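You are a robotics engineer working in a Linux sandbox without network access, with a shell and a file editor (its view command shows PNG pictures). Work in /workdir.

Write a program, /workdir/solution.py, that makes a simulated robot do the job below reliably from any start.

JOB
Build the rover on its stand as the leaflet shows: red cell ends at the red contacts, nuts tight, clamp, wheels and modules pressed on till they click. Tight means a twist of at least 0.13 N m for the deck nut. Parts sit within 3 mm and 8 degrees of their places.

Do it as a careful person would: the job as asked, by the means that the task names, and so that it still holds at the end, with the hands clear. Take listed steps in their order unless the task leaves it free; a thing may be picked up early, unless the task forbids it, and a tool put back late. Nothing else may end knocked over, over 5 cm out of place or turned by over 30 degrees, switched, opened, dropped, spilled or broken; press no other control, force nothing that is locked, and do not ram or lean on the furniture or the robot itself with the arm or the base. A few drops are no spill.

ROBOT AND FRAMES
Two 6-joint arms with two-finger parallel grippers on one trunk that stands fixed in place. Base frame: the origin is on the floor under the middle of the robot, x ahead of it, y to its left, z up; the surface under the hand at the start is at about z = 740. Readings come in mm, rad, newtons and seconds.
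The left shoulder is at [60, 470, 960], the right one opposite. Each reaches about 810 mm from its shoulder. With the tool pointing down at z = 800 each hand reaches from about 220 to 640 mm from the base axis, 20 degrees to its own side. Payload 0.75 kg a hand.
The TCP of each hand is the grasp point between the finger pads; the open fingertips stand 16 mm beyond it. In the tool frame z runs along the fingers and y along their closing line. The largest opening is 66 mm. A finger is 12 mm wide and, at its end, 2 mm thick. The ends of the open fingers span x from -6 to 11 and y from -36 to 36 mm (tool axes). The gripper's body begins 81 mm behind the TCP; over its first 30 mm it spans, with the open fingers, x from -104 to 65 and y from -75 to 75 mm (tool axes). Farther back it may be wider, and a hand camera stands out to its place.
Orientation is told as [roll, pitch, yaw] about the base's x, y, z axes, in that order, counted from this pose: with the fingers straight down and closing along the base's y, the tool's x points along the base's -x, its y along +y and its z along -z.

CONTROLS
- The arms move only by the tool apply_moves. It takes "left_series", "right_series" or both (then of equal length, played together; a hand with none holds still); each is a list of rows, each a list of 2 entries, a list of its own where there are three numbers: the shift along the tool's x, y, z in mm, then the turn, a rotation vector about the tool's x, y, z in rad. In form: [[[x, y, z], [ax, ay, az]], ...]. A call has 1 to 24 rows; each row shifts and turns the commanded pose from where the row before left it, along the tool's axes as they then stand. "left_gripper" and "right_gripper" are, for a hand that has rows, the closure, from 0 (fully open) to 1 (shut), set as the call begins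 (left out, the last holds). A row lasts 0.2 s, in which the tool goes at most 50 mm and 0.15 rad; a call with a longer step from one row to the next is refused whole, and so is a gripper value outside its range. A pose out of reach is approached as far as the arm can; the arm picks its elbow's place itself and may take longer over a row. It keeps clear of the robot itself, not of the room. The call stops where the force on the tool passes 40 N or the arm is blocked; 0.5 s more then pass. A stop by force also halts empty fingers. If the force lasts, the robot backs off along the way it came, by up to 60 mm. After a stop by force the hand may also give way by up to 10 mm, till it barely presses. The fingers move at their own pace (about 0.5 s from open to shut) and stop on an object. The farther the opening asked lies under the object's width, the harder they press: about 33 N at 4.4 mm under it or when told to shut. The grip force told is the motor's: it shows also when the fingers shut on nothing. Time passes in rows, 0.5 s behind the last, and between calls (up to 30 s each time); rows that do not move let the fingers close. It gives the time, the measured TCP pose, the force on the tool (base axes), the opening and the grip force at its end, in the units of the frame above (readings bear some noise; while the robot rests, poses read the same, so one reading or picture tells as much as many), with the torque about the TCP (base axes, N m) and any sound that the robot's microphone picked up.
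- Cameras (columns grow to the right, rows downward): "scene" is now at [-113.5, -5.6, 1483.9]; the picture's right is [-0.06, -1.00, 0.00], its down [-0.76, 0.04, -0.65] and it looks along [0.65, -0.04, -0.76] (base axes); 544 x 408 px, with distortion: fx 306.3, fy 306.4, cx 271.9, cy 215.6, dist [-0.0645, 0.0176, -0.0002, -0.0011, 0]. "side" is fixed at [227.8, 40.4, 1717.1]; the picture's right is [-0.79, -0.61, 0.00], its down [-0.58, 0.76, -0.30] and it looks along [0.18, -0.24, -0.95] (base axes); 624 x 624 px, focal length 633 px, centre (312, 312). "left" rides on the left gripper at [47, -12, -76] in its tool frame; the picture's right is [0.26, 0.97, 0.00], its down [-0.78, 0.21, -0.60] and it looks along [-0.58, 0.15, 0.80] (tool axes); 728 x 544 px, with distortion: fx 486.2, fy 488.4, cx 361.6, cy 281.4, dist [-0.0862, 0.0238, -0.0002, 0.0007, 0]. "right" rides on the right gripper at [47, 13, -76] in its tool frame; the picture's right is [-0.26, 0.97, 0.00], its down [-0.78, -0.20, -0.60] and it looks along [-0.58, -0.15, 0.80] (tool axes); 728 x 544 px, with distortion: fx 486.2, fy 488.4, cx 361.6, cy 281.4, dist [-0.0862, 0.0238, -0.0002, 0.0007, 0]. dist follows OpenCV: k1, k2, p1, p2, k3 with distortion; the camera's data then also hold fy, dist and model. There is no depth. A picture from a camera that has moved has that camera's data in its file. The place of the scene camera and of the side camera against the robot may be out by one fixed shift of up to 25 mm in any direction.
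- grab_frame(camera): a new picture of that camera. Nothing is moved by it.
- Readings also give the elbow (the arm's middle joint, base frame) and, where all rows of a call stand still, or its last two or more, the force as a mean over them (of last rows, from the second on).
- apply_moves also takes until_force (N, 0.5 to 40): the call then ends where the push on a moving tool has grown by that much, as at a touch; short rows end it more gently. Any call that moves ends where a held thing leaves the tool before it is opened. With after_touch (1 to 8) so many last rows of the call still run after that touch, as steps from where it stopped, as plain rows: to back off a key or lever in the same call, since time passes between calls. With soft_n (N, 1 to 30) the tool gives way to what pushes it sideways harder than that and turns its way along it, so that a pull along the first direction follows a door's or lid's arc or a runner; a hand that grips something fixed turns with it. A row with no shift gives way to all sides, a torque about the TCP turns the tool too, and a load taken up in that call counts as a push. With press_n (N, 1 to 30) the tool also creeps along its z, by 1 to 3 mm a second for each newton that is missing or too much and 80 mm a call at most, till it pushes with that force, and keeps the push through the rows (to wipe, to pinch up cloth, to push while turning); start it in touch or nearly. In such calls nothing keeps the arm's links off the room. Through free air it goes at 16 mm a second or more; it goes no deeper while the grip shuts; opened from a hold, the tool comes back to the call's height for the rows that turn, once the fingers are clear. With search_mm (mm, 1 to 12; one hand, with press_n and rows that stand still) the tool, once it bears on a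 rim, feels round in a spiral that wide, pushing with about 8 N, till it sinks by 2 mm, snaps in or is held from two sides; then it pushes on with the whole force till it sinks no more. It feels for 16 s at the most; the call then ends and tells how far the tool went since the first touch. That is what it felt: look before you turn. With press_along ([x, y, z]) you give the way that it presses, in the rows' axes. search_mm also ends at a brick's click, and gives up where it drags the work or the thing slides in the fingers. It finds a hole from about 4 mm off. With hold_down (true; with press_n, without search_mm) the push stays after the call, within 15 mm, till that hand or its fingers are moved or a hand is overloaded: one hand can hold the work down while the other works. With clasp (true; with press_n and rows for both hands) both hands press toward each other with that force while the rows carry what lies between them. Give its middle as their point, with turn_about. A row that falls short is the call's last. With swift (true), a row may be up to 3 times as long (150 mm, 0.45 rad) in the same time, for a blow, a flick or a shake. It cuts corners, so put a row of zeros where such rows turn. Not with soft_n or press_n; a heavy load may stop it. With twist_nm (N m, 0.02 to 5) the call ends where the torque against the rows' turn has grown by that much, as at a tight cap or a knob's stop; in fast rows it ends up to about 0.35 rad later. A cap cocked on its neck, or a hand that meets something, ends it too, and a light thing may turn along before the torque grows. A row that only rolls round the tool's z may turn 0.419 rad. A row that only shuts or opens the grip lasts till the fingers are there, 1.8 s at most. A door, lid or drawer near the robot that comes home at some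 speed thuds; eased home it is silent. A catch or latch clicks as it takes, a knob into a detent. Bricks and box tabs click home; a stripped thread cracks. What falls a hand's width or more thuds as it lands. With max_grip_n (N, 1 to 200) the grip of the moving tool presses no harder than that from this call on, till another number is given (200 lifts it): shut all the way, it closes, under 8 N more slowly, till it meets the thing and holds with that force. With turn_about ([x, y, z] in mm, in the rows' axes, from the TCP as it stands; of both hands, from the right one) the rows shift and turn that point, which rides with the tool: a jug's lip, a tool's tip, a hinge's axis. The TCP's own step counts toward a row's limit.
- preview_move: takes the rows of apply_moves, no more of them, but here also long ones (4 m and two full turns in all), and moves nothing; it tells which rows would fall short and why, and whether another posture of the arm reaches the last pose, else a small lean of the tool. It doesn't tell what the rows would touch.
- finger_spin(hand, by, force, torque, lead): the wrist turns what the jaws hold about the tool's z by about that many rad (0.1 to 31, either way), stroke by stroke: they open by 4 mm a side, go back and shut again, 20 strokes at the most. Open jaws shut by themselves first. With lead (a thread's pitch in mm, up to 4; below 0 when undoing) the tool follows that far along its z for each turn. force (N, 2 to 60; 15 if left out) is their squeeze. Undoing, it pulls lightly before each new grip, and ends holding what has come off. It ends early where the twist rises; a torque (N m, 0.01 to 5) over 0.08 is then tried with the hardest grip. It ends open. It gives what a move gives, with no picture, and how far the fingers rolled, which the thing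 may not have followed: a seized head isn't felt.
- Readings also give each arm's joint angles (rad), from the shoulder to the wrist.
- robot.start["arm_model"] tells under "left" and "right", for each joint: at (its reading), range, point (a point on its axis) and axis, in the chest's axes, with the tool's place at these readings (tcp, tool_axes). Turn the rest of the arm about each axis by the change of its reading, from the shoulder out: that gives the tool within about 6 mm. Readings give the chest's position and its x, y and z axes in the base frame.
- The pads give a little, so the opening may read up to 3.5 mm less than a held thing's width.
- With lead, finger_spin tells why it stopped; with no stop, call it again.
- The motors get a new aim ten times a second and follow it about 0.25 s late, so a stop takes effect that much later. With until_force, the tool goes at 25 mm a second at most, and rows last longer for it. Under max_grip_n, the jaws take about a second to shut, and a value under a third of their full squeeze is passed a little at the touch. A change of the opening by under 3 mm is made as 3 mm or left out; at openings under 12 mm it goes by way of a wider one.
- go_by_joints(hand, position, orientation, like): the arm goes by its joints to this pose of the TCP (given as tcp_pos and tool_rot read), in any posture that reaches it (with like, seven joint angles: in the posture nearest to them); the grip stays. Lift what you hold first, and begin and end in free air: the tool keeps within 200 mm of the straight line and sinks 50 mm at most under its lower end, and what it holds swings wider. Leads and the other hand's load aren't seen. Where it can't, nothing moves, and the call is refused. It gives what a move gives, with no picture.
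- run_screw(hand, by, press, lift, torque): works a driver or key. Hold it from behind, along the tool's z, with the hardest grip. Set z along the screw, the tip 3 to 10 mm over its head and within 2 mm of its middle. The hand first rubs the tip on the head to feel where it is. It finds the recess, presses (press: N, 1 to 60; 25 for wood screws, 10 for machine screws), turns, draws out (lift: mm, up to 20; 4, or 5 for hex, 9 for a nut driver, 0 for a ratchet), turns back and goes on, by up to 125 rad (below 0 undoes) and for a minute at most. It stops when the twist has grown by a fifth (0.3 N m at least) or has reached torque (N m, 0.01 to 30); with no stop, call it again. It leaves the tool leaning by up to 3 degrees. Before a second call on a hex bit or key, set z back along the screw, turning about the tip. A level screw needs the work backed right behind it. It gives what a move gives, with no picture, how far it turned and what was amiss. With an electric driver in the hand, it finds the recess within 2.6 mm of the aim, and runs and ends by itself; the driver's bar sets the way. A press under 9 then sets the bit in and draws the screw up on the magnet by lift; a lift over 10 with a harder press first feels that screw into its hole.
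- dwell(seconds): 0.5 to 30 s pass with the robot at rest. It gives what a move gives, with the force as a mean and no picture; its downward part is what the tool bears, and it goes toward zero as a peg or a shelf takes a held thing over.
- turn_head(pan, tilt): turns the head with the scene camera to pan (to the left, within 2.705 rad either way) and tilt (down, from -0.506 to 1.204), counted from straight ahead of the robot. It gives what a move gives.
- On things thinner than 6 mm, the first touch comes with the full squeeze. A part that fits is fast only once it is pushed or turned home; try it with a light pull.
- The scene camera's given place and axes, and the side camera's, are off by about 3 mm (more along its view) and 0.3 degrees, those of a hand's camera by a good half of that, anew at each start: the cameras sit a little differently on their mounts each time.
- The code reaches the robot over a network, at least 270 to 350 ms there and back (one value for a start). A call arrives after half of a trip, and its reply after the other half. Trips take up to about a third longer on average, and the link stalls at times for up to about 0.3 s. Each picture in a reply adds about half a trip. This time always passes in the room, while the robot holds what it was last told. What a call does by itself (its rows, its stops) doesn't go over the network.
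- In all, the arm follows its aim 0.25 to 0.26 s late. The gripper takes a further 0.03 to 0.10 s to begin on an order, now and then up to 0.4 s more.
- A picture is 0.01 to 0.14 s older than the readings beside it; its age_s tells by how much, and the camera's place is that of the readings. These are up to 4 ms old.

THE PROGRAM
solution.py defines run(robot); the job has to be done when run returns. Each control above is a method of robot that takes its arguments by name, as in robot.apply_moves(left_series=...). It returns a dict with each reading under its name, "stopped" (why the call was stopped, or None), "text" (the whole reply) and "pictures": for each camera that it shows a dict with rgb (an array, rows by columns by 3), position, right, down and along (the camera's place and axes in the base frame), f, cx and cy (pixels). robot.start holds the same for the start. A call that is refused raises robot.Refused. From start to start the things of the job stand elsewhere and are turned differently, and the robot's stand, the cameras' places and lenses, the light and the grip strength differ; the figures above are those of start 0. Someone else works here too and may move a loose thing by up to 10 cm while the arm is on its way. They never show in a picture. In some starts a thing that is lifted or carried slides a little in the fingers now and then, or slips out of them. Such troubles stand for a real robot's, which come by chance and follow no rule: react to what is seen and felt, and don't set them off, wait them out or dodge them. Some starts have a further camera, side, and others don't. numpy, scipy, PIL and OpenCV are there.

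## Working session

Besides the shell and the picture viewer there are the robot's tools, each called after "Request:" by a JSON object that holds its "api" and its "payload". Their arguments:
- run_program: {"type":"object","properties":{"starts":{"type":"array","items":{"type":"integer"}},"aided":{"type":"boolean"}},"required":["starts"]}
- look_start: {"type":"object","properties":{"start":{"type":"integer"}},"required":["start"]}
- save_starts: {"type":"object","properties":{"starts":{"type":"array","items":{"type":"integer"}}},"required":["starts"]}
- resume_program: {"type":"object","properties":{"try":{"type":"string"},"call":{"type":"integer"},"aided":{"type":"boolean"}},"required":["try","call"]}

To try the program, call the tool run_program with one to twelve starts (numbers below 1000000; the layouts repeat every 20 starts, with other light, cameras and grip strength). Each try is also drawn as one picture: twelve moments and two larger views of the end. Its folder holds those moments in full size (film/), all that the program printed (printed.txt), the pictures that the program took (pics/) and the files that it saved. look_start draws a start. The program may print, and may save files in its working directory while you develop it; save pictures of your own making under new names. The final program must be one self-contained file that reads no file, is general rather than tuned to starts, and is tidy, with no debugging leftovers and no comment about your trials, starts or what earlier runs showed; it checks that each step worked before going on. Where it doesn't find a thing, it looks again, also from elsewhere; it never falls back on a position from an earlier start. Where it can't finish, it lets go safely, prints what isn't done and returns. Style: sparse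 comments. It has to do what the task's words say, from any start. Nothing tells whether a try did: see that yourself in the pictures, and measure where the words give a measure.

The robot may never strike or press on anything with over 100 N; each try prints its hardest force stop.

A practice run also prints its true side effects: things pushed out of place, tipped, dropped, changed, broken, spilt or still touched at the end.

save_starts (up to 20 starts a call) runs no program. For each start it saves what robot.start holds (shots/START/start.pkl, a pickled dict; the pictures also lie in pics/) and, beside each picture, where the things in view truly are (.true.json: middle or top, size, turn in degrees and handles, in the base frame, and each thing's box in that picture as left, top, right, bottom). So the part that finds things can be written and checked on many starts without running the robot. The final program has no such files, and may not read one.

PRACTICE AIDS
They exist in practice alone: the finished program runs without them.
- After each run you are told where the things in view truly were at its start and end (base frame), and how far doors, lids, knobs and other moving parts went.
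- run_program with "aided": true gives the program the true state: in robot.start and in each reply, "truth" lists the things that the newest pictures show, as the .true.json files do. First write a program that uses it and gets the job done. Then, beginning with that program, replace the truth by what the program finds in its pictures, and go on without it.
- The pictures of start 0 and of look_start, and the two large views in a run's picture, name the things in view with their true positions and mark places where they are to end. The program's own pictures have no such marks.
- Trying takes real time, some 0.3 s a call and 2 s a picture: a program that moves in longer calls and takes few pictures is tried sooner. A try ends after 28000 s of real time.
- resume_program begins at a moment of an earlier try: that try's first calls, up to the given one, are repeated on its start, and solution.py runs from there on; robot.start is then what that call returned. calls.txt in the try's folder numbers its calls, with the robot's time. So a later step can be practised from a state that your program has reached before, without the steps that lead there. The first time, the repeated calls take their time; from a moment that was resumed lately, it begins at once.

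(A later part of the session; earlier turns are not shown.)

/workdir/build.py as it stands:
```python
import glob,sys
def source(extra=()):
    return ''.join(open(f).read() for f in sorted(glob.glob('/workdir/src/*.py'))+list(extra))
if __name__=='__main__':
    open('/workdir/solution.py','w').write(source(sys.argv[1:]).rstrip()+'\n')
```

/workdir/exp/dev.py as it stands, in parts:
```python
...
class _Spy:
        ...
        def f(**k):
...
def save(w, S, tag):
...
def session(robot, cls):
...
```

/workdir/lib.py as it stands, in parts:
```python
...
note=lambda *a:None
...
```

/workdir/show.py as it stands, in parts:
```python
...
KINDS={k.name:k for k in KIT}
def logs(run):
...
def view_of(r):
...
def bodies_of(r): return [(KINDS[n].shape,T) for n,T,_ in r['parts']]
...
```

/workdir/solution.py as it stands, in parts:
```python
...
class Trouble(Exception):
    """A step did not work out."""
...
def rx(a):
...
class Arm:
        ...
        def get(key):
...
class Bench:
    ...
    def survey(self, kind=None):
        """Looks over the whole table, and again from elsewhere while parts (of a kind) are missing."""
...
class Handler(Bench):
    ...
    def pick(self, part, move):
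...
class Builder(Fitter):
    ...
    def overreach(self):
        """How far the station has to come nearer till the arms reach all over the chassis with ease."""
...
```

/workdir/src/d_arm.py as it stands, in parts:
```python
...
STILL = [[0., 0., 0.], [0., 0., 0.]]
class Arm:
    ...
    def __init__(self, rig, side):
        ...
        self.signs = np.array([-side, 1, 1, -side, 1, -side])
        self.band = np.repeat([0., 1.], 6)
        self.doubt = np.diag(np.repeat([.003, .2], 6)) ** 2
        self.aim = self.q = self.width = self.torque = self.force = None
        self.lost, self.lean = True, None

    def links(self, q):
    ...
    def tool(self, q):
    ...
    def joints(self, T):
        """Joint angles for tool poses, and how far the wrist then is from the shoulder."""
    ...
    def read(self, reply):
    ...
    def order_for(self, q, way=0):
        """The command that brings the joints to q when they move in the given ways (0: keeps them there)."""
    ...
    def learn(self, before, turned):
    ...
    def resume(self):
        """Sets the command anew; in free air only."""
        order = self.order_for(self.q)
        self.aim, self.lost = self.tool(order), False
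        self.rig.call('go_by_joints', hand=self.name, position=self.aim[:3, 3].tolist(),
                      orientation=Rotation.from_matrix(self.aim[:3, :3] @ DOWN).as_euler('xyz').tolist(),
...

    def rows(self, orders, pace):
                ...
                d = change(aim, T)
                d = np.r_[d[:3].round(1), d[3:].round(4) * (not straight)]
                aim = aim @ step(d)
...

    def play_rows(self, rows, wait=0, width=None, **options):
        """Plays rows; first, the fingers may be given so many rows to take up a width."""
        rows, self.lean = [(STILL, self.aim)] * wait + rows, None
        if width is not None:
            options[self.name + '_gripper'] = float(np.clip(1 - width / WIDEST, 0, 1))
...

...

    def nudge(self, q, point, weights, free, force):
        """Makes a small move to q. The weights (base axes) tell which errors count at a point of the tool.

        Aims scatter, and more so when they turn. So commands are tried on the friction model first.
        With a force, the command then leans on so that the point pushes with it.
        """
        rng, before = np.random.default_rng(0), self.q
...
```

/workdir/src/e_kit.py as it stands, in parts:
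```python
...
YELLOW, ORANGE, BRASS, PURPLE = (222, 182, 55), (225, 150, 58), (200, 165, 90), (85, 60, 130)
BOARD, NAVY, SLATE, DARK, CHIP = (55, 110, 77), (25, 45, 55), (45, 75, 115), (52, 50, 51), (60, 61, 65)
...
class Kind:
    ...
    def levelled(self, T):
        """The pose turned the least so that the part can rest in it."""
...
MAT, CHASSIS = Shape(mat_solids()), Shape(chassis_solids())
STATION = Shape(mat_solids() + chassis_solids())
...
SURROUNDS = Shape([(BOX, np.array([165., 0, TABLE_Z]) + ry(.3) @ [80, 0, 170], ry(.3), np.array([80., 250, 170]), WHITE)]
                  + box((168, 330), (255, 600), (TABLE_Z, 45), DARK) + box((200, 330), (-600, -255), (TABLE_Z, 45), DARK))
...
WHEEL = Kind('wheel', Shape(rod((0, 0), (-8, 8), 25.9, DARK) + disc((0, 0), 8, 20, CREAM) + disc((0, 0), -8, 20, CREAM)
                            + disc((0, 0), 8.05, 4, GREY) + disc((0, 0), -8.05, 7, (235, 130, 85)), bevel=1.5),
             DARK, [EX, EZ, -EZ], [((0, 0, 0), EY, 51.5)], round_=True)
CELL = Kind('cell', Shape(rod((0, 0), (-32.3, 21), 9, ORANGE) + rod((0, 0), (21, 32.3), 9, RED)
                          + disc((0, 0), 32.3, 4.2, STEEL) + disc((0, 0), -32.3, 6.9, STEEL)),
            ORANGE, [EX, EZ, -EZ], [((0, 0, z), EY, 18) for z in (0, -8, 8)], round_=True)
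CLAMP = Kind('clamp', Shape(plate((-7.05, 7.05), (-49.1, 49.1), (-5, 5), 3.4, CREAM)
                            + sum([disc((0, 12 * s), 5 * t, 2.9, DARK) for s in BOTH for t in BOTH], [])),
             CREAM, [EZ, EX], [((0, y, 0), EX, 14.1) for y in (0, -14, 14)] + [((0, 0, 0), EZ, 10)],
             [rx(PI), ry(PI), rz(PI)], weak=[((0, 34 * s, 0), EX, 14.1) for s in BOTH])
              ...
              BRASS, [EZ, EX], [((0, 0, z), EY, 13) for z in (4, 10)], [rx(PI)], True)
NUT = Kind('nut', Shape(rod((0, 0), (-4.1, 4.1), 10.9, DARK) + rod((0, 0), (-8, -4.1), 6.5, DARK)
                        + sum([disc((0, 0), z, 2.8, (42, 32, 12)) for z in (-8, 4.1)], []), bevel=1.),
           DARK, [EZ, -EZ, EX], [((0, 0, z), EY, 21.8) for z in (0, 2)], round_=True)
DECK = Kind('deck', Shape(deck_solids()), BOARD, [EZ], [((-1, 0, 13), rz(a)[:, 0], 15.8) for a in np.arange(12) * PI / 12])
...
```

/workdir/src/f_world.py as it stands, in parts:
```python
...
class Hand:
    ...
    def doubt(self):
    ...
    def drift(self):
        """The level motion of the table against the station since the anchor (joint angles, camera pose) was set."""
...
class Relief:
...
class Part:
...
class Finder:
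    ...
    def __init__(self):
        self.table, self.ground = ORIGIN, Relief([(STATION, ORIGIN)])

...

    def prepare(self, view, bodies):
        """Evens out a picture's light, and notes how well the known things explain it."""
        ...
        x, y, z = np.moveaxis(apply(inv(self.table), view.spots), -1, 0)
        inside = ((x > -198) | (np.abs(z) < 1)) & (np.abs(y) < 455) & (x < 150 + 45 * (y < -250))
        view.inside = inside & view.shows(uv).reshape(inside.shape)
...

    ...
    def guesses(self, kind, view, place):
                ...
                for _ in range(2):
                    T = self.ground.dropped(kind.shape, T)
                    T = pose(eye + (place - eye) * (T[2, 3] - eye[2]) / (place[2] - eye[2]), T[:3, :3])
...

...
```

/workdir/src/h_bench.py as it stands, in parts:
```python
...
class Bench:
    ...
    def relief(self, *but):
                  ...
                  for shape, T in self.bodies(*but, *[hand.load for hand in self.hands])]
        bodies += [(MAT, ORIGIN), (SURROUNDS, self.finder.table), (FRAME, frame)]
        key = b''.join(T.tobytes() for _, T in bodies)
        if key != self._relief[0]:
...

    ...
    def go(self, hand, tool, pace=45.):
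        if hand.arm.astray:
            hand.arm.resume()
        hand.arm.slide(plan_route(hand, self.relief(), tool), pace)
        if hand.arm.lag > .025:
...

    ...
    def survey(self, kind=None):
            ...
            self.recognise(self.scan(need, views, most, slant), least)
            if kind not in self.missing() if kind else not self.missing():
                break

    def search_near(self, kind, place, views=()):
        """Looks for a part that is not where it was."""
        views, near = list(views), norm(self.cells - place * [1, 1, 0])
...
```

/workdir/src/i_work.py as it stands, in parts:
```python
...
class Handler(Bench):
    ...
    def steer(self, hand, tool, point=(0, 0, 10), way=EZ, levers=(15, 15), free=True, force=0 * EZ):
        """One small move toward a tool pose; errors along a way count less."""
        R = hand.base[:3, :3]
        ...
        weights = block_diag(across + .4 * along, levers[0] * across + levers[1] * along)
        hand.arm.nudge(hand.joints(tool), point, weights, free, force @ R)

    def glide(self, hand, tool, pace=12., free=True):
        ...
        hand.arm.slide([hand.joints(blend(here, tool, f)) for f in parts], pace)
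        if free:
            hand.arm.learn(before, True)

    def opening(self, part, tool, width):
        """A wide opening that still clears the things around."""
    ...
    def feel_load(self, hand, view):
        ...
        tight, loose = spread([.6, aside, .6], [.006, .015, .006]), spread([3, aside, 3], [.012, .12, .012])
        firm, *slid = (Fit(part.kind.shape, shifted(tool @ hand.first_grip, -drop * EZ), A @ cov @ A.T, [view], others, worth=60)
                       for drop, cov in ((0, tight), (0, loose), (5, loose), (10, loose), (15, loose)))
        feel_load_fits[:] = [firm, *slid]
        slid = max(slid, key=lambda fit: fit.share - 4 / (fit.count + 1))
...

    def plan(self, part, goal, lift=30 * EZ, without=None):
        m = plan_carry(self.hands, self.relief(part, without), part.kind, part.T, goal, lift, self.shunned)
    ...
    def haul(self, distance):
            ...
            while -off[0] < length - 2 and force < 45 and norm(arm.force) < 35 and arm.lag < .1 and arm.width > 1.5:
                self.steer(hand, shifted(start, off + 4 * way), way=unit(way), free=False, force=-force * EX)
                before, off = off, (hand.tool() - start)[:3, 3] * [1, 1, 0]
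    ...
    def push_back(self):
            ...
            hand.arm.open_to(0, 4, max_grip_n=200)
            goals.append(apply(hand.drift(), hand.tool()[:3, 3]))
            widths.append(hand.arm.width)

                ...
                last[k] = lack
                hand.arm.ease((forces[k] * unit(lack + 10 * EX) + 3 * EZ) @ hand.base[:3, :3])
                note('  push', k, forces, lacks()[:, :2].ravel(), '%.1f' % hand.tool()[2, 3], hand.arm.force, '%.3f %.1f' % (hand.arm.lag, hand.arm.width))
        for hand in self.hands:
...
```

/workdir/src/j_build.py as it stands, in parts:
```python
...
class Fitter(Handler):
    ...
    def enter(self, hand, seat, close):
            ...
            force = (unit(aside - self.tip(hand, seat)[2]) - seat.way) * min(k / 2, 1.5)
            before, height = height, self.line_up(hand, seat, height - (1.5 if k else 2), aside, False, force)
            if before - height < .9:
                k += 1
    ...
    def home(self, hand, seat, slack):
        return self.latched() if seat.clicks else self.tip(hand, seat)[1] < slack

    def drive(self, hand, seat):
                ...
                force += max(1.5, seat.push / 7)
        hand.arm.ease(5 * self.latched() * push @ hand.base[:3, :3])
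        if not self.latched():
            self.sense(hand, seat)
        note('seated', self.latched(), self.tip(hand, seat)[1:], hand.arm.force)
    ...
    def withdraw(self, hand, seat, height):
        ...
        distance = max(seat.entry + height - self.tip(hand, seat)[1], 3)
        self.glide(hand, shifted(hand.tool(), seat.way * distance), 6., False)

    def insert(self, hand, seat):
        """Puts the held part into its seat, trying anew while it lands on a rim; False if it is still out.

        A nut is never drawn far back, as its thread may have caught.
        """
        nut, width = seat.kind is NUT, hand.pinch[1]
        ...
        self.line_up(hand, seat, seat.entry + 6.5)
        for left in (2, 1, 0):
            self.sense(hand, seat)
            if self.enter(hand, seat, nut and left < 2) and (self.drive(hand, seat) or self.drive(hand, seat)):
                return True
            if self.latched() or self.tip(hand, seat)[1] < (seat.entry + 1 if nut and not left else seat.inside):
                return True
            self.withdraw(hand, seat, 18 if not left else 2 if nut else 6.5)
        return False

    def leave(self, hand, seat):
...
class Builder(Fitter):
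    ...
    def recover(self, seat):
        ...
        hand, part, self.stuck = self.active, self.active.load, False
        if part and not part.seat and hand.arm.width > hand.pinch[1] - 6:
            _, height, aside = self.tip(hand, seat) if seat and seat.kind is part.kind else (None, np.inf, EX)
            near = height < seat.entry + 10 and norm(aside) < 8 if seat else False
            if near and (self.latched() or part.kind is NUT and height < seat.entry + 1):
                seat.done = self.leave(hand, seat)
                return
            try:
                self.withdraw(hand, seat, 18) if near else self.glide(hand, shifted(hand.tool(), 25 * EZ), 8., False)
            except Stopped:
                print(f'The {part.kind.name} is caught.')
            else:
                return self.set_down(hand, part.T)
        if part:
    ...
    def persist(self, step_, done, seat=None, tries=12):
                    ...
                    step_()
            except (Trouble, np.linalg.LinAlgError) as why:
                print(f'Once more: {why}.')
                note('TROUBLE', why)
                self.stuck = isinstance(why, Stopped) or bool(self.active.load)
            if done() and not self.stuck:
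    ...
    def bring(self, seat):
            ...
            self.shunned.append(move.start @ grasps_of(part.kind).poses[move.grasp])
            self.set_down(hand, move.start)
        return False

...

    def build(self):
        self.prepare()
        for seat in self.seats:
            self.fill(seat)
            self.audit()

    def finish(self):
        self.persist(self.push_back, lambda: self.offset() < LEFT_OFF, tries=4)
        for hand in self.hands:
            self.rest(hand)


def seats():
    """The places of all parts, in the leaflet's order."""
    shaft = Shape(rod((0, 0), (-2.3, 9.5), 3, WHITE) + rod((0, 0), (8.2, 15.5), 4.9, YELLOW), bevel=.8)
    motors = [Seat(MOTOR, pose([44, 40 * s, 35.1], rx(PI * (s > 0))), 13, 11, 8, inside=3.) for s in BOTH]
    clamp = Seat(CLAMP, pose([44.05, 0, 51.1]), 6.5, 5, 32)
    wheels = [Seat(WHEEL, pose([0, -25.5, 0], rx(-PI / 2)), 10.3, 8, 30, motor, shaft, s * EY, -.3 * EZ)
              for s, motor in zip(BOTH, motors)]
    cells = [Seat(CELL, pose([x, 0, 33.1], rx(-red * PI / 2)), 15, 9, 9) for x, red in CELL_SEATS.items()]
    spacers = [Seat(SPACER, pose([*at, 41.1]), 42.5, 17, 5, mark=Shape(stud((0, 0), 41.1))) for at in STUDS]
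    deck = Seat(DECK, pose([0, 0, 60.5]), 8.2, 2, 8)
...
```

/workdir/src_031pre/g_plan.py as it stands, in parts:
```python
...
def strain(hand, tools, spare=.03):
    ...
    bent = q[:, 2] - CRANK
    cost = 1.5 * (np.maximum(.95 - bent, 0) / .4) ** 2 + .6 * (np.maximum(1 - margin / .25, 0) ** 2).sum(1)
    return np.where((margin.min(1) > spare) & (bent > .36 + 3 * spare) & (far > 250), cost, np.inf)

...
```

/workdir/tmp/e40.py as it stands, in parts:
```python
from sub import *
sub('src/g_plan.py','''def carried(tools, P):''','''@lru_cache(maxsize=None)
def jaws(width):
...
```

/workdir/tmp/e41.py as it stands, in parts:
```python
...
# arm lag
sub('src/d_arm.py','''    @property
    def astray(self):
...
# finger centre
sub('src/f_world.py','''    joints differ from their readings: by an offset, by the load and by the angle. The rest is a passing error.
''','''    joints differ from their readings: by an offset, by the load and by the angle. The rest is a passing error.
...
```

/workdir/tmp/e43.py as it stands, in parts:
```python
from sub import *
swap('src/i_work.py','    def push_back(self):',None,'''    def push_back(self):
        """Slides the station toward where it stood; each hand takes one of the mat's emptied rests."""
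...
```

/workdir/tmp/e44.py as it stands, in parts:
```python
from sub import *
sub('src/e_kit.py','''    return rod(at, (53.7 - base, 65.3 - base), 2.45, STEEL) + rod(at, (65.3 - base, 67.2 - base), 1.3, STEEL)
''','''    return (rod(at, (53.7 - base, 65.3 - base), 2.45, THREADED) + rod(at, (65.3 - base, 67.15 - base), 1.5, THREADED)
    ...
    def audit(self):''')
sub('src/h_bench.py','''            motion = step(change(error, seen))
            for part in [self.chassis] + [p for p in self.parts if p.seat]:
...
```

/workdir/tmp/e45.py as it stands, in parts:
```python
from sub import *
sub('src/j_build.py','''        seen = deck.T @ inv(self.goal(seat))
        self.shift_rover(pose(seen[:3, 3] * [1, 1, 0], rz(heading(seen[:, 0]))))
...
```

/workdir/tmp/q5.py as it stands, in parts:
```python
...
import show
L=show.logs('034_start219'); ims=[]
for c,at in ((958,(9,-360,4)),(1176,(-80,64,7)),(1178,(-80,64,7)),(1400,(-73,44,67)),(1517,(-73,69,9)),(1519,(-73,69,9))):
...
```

```bash
cd /workdir && rm -rf src_034 && cp -r src src_034 && cat > tmp/e46.py <<'E'
from sub import *
# arm
sub('src/d_arm.py', """        self.band = np.repeat([0., 1.], 6)
        self.doubt = np.diag(np.repeat([.003, .2], 6)) ** 2
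        self.aim = self.q = self.width = self.torque = self.force = None
        self.lost, self.lean = True, None
""", """        self.band = np.repeat([0., 1.], 6)
        self.doubt = np.diag(np.repeat([.003, .2], 6)) ** 2
        self.aim = self.q = self.width = self.torque = self.force = None
        self.lost, self.lean, self.played = True, None, 0
""")
sub('src/d_arm.py', """        \"\"\"Sets the command anew; in free air only.\"\"\"
        order = self.order_for(self.q)
        self.aim, self.lost = self.tool(order), False
""", """        \"\"\"Sets the command anew, as it drifts from the sum of the rows; in free air only.\"\"\"
        self.band[:6], self.doubt = 0, block_diag(spread(.003, .003), self.doubt[6:, 6:])
        order = self.order_for(self.q)
        self.aim, self.lost, self.played = self.tool(order), False, 0
""")
sub('src/d_arm.py', "d[3:].round(4)", "d[3:].round(3)")
sub('src/d_arm.py', """        rows, self.lean = [(STILL, self.aim)] * wait + rows, None
""", """        self.played += len(rows)
        rows, self.lean = [(STILL, self.aim)] * wait + rows, None
""")
sub('src/d_arm.py', "    def nudge(self, q, point, weights, free, force):", "    def nudge(self, q, point, weights, free, force):")
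sub('src/d_arm.py', """        With a force, the command then leans on so that the point pushes with it.
""", """        With a force, the command then leans on so that the point pushes with it. The model learns from the move
        if free(shift of the point) tells that nothing was touched.
""")
sub('src/d_arm.py', """        if free:
            self.learn(before, turned)

    def ease""", """        if free(J[:3] @ (self.q - before)):
            self.learn(before, turned)

    def ease""")
sub('src/i_work.py', '''        """One small move toward a tool pose; errors along a way count less."""''', '''        """One small move toward a tool pose; errors along a way count less. A hand that gives way along it is free."""''')
sub('src/i_work.py', "hand.arm.nudge(hand.joints(tool), point, weights, free, force @ R)", "hand.arm.nudge(hand.joints(tool), point, weights, lambda shift: free or R @ shift @ way > 1, force @ R)")
sub('src/i_work.py', "way=unit(way), free=False, force=-force * EX)", "way=-unit(way), free=False, force=-force * EX)")
sub('src/h_bench.py', """        if hand.arm.astray:
            hand.arm.resume()
        hand.arm.slide(plan""", """        if hand.arm.astray or hand.arm.played > 100 and not hand.load:
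            hand.arm.resume()
        hand.arm.slide(plan""")
# planning
sub('src/g_plan.py', """    cost = 1.5 * (np.maximum(.95 - bent, 0) / .4) ** 2 + .6 * (np.maximum(1 - margin / .25, 0) ** 2).sum(1)
""", """    cost = 9.4 * np.maximum(.95 - bent, 0) ** 2 + 110 * np.maximum(.62 - bent, 0) ** 2
    cost += .6 * (np.maximum(1 - margin / .25, 0) ** 2).sum(1)
""")
# nut
sub('src/e_kit.py', "rod((0, 0), (-8, -4.1), 6.5, DARK)", "rod((0, 0), (-8, -4.1), 6.8, BRASS)")
# search area
sub('src/f_world.py', "        self.table, self.ground = ORIGIN, Relief([(STATION, ORIGIN)])", "        self.table, self.ground, self.depth = ORIGIN, Relief([(STATION, ORIGIN)]), 150")
sub('src/f_world.py', "(x < 150 + 45 * (y < -250))", "(x < np.where(y < -250, 195, self.depth))")
sub('src/h_bench.py', """        bodies += [(MAT, ORIGIN), (SURROUNDS, self.finder.table), (FRAME, frame)]
""", """        behind = [apply(inv(self.finder.table) @ p.T, p.kind.shape.hull)[:, 0].max() - 162 for p in self.parts if abs(p.T[1, 3]) < 250]
        bodies += [(MAT, ORIGIN), (SURROUNDS, self.finder.table @ pose(round(max([0, *behind])) * EX)), (FRAME, frame)]
""")
sub('src/h_bench.py', """            if kind not in self.missing() if kind else not self.missing():
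                break
""", """            if kind not in self.missing() if kind else not self.missing():
                break
            if kind:
                self.finder.depth = 185
""")
# load
sub('src/i_work.py', """        firm, *slid = (Fit(part.kind.shape, shifted(tool @ hand.first_grip, -drop * EZ), A @ cov @ A.T, [view], others, worth=60)
                       for drop, cov in ((0, tight), (0, loose), (5, loose), (10, loose), (15, loose)))
""", """        T = tool @ hand.first_grip
        slides = [-d * EZ for d in (0, 5, 10, 15)] + [d * T[:3, 1] for d in (-10, -5, 5, 10) if part.kind is CLAMP]
        firm, *slid = (Fit(part.kind.shape, shifted(T, slide), A @ cov @ A.T, [view], others, worth=60)
                       for slide, cov in [(0 * EZ, tight)] + [(slide, loose) for slide in slides])
""")
sub('src/i_work.py', """    def plan(self, part, goal""", '''    def put_back(self, hand):
        """Lays the held part where it came from or, if that is awkward or off the mat, on a free spot."""
        part, width, relief = hand.load, hand.pinch[1], self.relief()
        turns = [rz(yaw) @ part.kind.levelled(part.T)[:3, :3] for yaw in np.arange(12) * PI / 6]
        places = [part.T] + [T for spot in parking_spots(relief, part.kind, [hand.shoulder])
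                             for T in laid(relief, part.kind, spot, turns)]
        tools = np.array(places) @ inv(hand.grip)
        cost = np.minimum(strain(hand, tools), 50) + np.minimum(strain(hand, pose(28 * EZ) @ tools), 50)
        cost += 3 * np.maximum(crowding(relief, tools, width, width + 5), 0)
        cost[0] -= 6 if part.kind in (DECK, WHEEL, CELL) or relief.under(apply(part.T, part.kind.shape.hull)).min() > -1 else -6
        self.set_down(hand, places[cost.argmin()])

    def plan(self, part, goal''')
sub('src/j_build.py', "return self.set_down(hand, part.T)", "return self.put_back(hand)")
sub('src/j_build.py', "            self.set_down(hand, move.start)\n", "            self.put_back(hand)\n")
sub('src/i_work.py', """            goals.append(apply(hand.drift(), hand.tool()[:3, 3]))
""", """            goals.append(apply(hand.drift(), hand.tool()[:3, 3]))
""")
sub('src/i_work.py', """                hand.arm.ease((forces[k] * unit(lack + 10 * EX) + 3 * EZ) @ hand.base[:3, :3])
""", """                lift = np.clip(3 + 2 * (goals[k][2] - hand.tool()[2, 3]), -6, 3)
                hand.arm.ease((forces[k] * unit(lack + 10 * EX) + lift * EZ) @ hand.base[:3, :3])
""")
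# fitting
sub('src/j_build.py', """            before, height = height, self.line_up(hand, seat, height - (1.5 if k else 2), aside, False, force)
""", """            target = min(height, seat.entry + 1.5) - (1.5 if k else 2)
            before, height = height, self.line_up(hand, seat, target, aside, False, force)
""")
sub('src/j_build.py', """        return self.latched() if seat.clicks else self.tip(hand, seat)[1] < slack
""", """        \"\"\"Whether the held part may be let go. A nut stays on the tip of its stud only if it is well centred.\"\"\"
        _, height, aside = self.tip(hand, seat)
        return self.latched() if seat.clicks else height < slack and (seat.kind is not NUT or norm(aside) < .7 + slack / 2.5)
""")
sub('src/j_build.py', """        hand.arm.ease(5 * self.latched() * push @ hand.base[:3, :3])
        if not self.latched():
""", """        if seat.kind is not NUT or self.resistance(hand, seat) > 5:
            hand.arm.ease(5 * self.latched() * push @ hand.base[:3, :3])
        if not self.latched():
""")
sub('src/j_build.py', """        self.glide(hand, shifted(hand.tool(), seat.way * distance), 6., False)
""", """        self.glide(hand, shifted(hand.tool(), seat.way * distance), 6., False)
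        if hand.arm.astray and height > 5:
            hand.arm.resume()
""")
sub('src/j_build.py', """        for left in (2, 1, 0):
            self.sense(hand, seat)
            if self.enter(hand, seat, nut and left < 2) and (self.drive(hand, seat) or self.drive(hand, seat)):
                return True
            if self.latched() or self.tip(hand, seat)[1] < (seat.entry + 1 if nut and not left else seat.inside):
                return True
            self.withdraw(hand, seat, 18 if not left else 2 if nut else 6.5)
        return False
""", """        tries = 5 if nut else 3
        for k in range(1, tries + 1):
            self.sense(hand, seat)
            if self.enter(hand, seat, nut and k > 1):
                for _ in range(2):
                    if self.tip(hand, seat)[1] < seat.inside + 2 and self.drive(hand, seat):
                        return True
            if self.home(hand, seat, 2.5) if nut and k > 2 else not nut and self.tip(hand, seat)[1] < seat.inside:
                return True
            self.withdraw(hand, seat, 18 if k == tries else 2 if nut else 6.5)
        return False
""")
sub('src/j_build.py', """        \"\"\"Puts the held part into its seat, trying anew while it lands on a rim; False if it is still out.

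        A nut is never drawn far back, as its thread may have caught.
        \"\"\"""", """        \"\"\"Puts the held part into its seat, trying anew while it lands on a rim; False if it is still out.\"\"\"""")
swap('src/j_build.py', "        if part and not part.seat and hand.arm.width > hand.pinch[1] - 6:", "            try:\n                self.withdraw", """        if part and not part.seat and hand.arm.width > hand.pinch[1] - 6:
            near = False
            if seat and seat.kind is part.kind:
                _, height, aside = self.tip(hand, seat)
                near = height < seat.entry + 10 and norm(aside) < 8
            if near and self.home(hand, seat, 2.5):
                seat.done = self.leave(hand, seat)
                return
""")
sub('src/j_build.py', "except (Trouble, np.linalg.LinAlgError) as why:", "except (Trouble, ValueError, cv2.error) as why:")
sub('src/j_build.py', "                note('TROUBLE', why)\n", "                note('TROUBLE', why, '' if isinstance(why, Trouble) else traceback.format_exc())\n")
swap('src/j_build.py', "    def build(self):", "def seats():", '''    def build(self):
        """Fills the seats in order; one that has lost its part meanwhile is filled again."""
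        self.prepare()
        for _ in range(len(self.seats) + 5):
            for seat in [seat for seat in self.seats if not seat.done][:1]:
                self.fill(seat)
                self.audit()

    def finish(self):
        """Lays down what is still held, puts the station back and takes the hands away."""
        if self.active:
            self.persist(lambda: None, lambda: True, tries=3)
        if all(hand.anchor for hand in self.hands) and self.active:
            self.persist(self.push_back, lambda: self.offset() < LEFT_OFF, tries=4)
        for hand in self.hands * 2:
            with suppress(Trouble):
                if norm(hand.tool()[:3, 3] - hand.tool(hand.idle)[:3, 3]) > 40:
                    self.rest(hand)


''')
E
PYTHONPATH=. python3 tmp/e46.py && grep -n "def spread" -A4 src/a_geom.py && cat lib.py | head -30 && grep -n "def levelled" -A14 src/b_shape.py src/e_kit.py
```

```text
118:def spread(shift, turn):
119-    return np.diag(np.r_[np.ones(3) * shift, np.ones(3) * turn] ** 2)
120-
121-
122-def sliding(shift, lever):
import os
os.environ['OPENBLAS_NUM_THREADS']='1'
import glob,pickle,time,json,sys
for _f in sorted(glob.glob('/workdir/src/*.py')): exec(compile(open(_f).read(),_f,'exec'))
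DEBUG=os.environ.get('DBG','').split(',')
note=lambda *a:None
from mont import mont
np.set_printoptions(precision=2,suppress=True,linewidth=200)
def draw(view,bodies,others=(),scale=1,img=None,crop=None,cols=((0,255,255),(255,0,255),(0,255,0),(255,255,0)),gain=1):
    im=np.clip((view.rgb if img is None else img)[...,::-1]*gain,0,255).astype('u1')
    im=cv2.resize(im,None,fx=scale,fy=scale,interpolation=cv2.INTER_CUBIC)
    for i,(s,T) in enumerate(bodies):
        e=Edges(view,s,T,[b for j,b in enumerate(bodies) if j!=i]+list(others),3,most=5000,pitch=5./scale)
        for u in (e.uv+.5)*scale-.5: cv2.circle(im,(int(u[0]*16),int(u[1]*16)),9,cols[i%len(cols)],-1,cv2.LINE_AA,4)
    if crop is not None:
        c=(view.project(crop[0])*scale).astype(int); r=crop[1]
        im=cv2.getRectSubPix(im,(2*r,2*r),(float(c[0]),float(c[1])))
    return im
src/e_kit.py:116:    def levelled(self, T):
src/e_kit.py-117-        """The pose turned the least so that the part can rest in it."""
src/e_kit.py-118-        rest = max([F @ r for r in self.rests for F in self.flips], key=lambda r: r @ T[2, :3])
src/e_kit.py-119-        if self.round and abs(rest[2]) < .99:
src/e_kit.py-120-            rest = rz(heading(T[2, :2])) @ rest
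src/e_kit.py-121-        return pose(T[:3, 3], swing(T[:3, :3] @ rest, EZ) @ T[:3, :3])
src/e_kit.py-122-
src/e_kit.py-123-    def off(self, T, goal):
src/e_kit.py-124-        """Distance and angle between two poses of the part."""
src/e_kit.py-125-        d = change(self.nearest(goal, T), T)
src/e_kit.py-126-        return norm(d[:3]), norm(d[3:])
src/e_kit.py-127-
src/e_kit.py-128-
src/e_kit.py-129-MAT, CHASSIS = Shape(mat_solids()), Shape(chassis_solids())
src/e_kit.py-130-STATION = Shape(mat_solids() + chassis_solids())
```

```bash
cd /workdir && cat > tmp/e47.py <<'E'
from sub import *
sub('src/j_build.py', "if self.home(hand, seat, 2.5) if nut and k > 2 else not nut and self.tip(hand, seat)[1] < seat.inside:", "if self.home(hand, seat, 2.5 * (k > 2)) or not nut and self.tip(hand, seat)[1] < seat.inside:")
sub('src/i_work.py', "        hand.arm.nudge(hand.joints(tool), point, weights, lambda shift: free or R @ shift @ way > 1, force @ R)", """        hand.arm.nudge(hand.joints(tool), point, weights,
                       lambda shift: free or R @ shift @ way > 1 and norm(force) < 3, force @ R)""")
E
PYTHONPATH=. python3 tmp/e47.py; cat > tmp/q6.py <<'E'
from show import *
import lib
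class H: pass
L=logs('034_start203')
for c in (146,149,160,176):
    r=L[c]; ld=r['load']; k=KINDS[ld[0]]; v=view_of(r); h=H(); h.load=Part(k,ld[1]); h.tool=lambda r=r:r['tool']; h.arm=H(); h.arm.width=r['width']
    h.first_grip=h.grip=inv(r['tool'])@ld[1]; h.pinch=(np.array([3.3,0,10]),r['width']+1); h.meetings=[0]*9; h.recentre=lambda a:0
    w=H(); w.finder=Finder.__new__(Finder); w.finder.table=ORIGIN; w.bodies=lambda *a,r=r:bodies_of(r)+[(CHASSIS,r['chassis'])]
    Handler.feel_load(w,h,v); print(c,[(round(f.share,2),round(change(ld[1],f.T)[1],1)) for f in lib.feel_load_fits],change(ld[1],r['tool']@h.grip))
F=Finder()
for run,cs in (('034_start219',((958,(9,-360,4)),(1176,(-80,64,7)),(1178,(-80,64,7)),(1517,(-73,69,9)),(1519,(-73,69,9)),(815,(-82,-360,4)))),):
  L=logs(run)
  for c,at in cs:
    r=L[c]; v=view_of(r); B=[b for b in bodies_of(r) if norm(b[1][:3,3]-at)>8]+[(CHASSIS,r['chassis'])]
    F.prepare(v,B); p=F.identify(NUT,v,np.array(at,float),[v],B); print(c,'%.2f'%p.merit,p.T[:3,3],p.T[2,:3],[(round(s,2),P.round()) for s,P in F.hints(NUT,v)])
E
./py tmp/q6.py
```

```text
146 [(np.float64(0.36), np.float64(0.0)), (np.float64(0.47), np.float64(0.2)), (np.float64(0.44), np.float64(0.1)), (np.float64(0.23), np.float64(-0.4)), (np.float64(0.16), np.float64(0.0)), (np.float64(0.51), np.float64(-7.7)), (np.float64(0.62), np.float64(-4.7)), (np.float64(0.45), np.float64(5.1)), (np.float64(0.44), np.float64(10.2))] [ 0.4  -4.72 -1.5  -0.03 -0.01  0.01]
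149 [(np.float64(0.4), np.float64(0.0)), (np.float64(0.46), np.float64(0.1)), (np.float64(0.46), np.float64(-0.0)), (np.float64(0.18), np.float64(-0.0)), (np.float64(0.16), np.float64(-0.1)), (np.float64(0.5), np.float64(-8.0)), (np.float64(0.65), np.float64(-4.7)), (np.float64(0.45), np.float64(5.3)), (np.float64(0.42), np.float64(10.1))] [ 0.21 -4.72 -1.73 -0.02 -0.01  0.01]
160 [(np.float64(0.37), np.float64(-0.0)), (np.float64(0.5), np.float64(0.1)), (np.float64(0.41), np.float64(-0.1)), (np.float64(0.21), np.float64(-0.0)), (np.float64(0.19), np.float64(-0.0)), (np.float64(0.52), np.float64(-7.6)), (np.float64(0.68), np.float64(-4.7)), (np.float64(0.47), np.float64(5.0)), (np.float64(0.45), np.float64(10.3))] [ 0.22 -4.73 -1.89 -0.01 -0.01  0.01]
176 [(np.float64(0.47), np.float64(0.0)), (np.float64(0.51), np.float64(-0.0)), (np.float64(0.48), np.float64(-0.1)), (np.float64(0.2), np.float64(-0.0)), (np.float64(0.18), np.float64(-0.1)), (np.float64(0.51), np.float64(-8.5)), (np.float64(0.67), np.float64(-4.8)), (np.float64(0.47), np.float64(5.4)), (np.float64(0.46), np.float64(10.1))] [ 0.21 -4.82 -1.47 -0.   -0.01  0.  ]
958 0.68 [   8.59 -360.99    4.52] [0.  0.6 0.8] [(np.float32(1.09), array([   9., -362.,    5.]))]
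1176 0.15 [-79.93  67.59  25.6 ] [-0.  0. -1.] [(np.float32(0.4), array([-75.,  58.,  13.]))]
1178 0.13 [-77.35  66.39  23.98] [-0.  0. -1.] [(np.float32(0.33), array([-76.,  59.,  13.]))]
1517 0.53 [-73.35  69.17   9.46] [0.02 0.08 1.  ] [(np.float32(0.63), array([-73.,  68.,  13.]))]
1519 0.32 [-73.45  68.89   8.03] [0. 0. 1.] [(np.float32(0.49), array([-74.,  68.,  13.]))]
815 0.70 [ -82.08 -361.25    2.24] [0.01 0.38 0.92] [(np.float32(1.16), array([ -81., -362.,    5.]))]
```

```bash
cd /workdir && cat > tmp/e48.py <<'E'
from sub import *
sub('src/i_work.py', "for d in (-10, -5, 5, 10) if", "for d in (-9, -6, -3, 3, 6, 9) if")
sub('src/f_world.py', """        self.table, self.ground, self.depth = ORIGIN, Relief([(STATION, ORIGIN)]), 150
""", """        self.table, self.depth = ORIGIN, 150
        self.mat, self.ground = Relief([(MAT, ORIGIN)]), Relief([(STATION, ORIGIN)])
""")
sub('src/f_world.py', """    def prepare(self, view, bodies):""", """    def dropped(self, kind, T):
        \"\"\"Where a part comes to lie: on the rover if its middle is over it, else on the mat.\"\"\"
        return (self.ground if self.ground.under(T[:3, 3]) > self.mat.under(T[:3, 3]) else self.mat).dropped(kind.shape, T)

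    def prepare(self, view, bodies):""")
s=open('/workdir/src/f_world.py').read(); assert s.count('self.ground.dropped(kind.shape, ')==3
open('/workdir/src/f_world.py','w').write(s.replace('self.ground.dropped(kind.shape, ','self.dropped(kind, '))
E
PYTHONPATH=. python3 tmp/e48.py; ./py tmp/q6.py | sed 's/np.float[36][24]//g'
```

```text
146 [((0.36), (0.0)), ((0.47), (0.2)), ((0.44), (0.1)), ((0.23), (-0.4)), ((0.16), (0.0)), ((0.52), (-7.6)), ((0.61), (-4.7)), ((0.64), (-4.7)), ((0.46), (3.2)), ((0.45), (6.2)), ((0.44), (9.1))] [ 0.43 -4.69 -1.64 -0.03 -0.01  0.01]
149 [((0.4), (0.0)), ((0.46), (0.1)), ((0.46), (-0.0)), ((0.18), (-0.0)), ((0.16), (-0.1)), ((0.5), (-7.4)), ((0.65), (-4.7)), ((0.65), (-4.7)), ((0.45), (3.1)), ((0.44), (6.2)), ((0.43), (8.9))] [ 0.2  -4.7  -1.74 -0.02 -0.01  0.01]
160 [((0.37), (-0.0)), ((0.5), (0.1)), ((0.41), (-0.1)), ((0.21), (-0.0)), ((0.19), (-0.0)), ((0.52), (-7.6)), ((0.67), (-4.7)), ((0.66), (-4.7)), ((0.47), (3.1)), ((0.47), (6.1)), ((0.45), (9.1))] [ 0.22 -4.74 -1.86 -0.01 -0.01  0.01]
176 [((0.47), (0.0)), ((0.51), (-0.0)), ((0.48), (-0.1)), ((0.2), (-0.0)), ((0.18), (-0.1)), ((0.53), (-7.8)), ((0.66), (-4.9)), ((0.67), (-4.8)), ((0.47), (3.0)), ((0.47), (5.9)), ((0.45), (9.0))] [ 0.23 -4.82 -1.52  0.   -0.01  0.  ]
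958 0.68 [   8.59 -360.99    4.52] [0.  0.6 0.8] [((1.09), array([   9., -362.,    5.]))]
1176 0.68 [-80.34  64.     6.61] [ 0.    0.06 -1.  ] [((0.4), array([-75.,  58.,  13.]))]
1178 0.55 [-80.52  63.47   4.19] [-0.  0. -1.] [((0.33), array([-76.,  59.,  13.]))]
1517 0.53 [-73.35  69.17   9.46] [0.02 0.08 1.  ] [((0.63), array([-73.,  68.,  13.]))]
1519 0.32 [-73.45  68.89   8.03] [0. 0. 1.] [((0.49), array([-74.,  68.,  13.]))]
815 0.70 [ -82.08 -361.25    2.24] [0.01 0.38 0.92] [((1.16), array([ -81., -362.,    5.]))]
```

```bash
cd /workdir && cat > exp/r1.py <<'E'
def flip_test(w, kind):
    part = min([p for p in w.parts if p.kind is kind], key=lambda p: abs(p.T[0, 3] + 50))
    for up in (-1, 1):
        def now(): return min([p for p in w.parts if p.kind is kind], key=lambda p: norm(p.T[:3, 3] - now.at))
        now.at = part.T[:3, 3]
        def one():
            p = now(); relief = w.relief(p)
            goal = [T for spot in parking_spots(relief, kind, [w.hands[1].shoulder]) for T in laid(relief, kind, spot, [rx(PI * (up < 0))])][0]
            m = w.plan(p, goal)
            if not m: raise Trouble('no plan')
            w.pick(p, m); now.at = m.end[:3, 3]; w.set_down(m.hand, m.end); note('FLIP', p.T[:3, 3], p.T[2, :3])
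        note('FLIPPED', up, w.persist(one, lambda: now().T[2, 2] * up > .9)); part = now()


def run(robot):
    try:
        w, cfg = session(robot, Builder); S = w.seats
        if int(os.getcwd().split('start')[-1]) in cfg.get('flip', []): return flip_test(w, NUT)
        for i in cfg.get('steps', range(20)):
            if i == 0 and w.overreach():
                note('overreach', w.overreach()); w.persist(w.draw_near, lambda: not w.overreach()); w.parts = []; w.survey(); save(w, S, 'h')
            if i < 0: continue
            try: w.fill(S[i]); w.audit()
            except Trouble as e:
                note('GAVE UP', e)
                if not cfg.get('goon'): break
            save(w, S, i)
        note('offset', w.offset(), 'centres', [h.centre[1, 3] for h in w.hands]); w.finish(); note('left', [s.kind.name for s in S if not s.done])
    except Exception: note(traceback.format_exc())
E
echo '{"flip":[319]}' > exp/cfg.json; python3 build.py exp/dev.py exp/r1.py && python3 -c "import ast;ast.parse(open('solution.py').read())"
```

```text
(no output)
```

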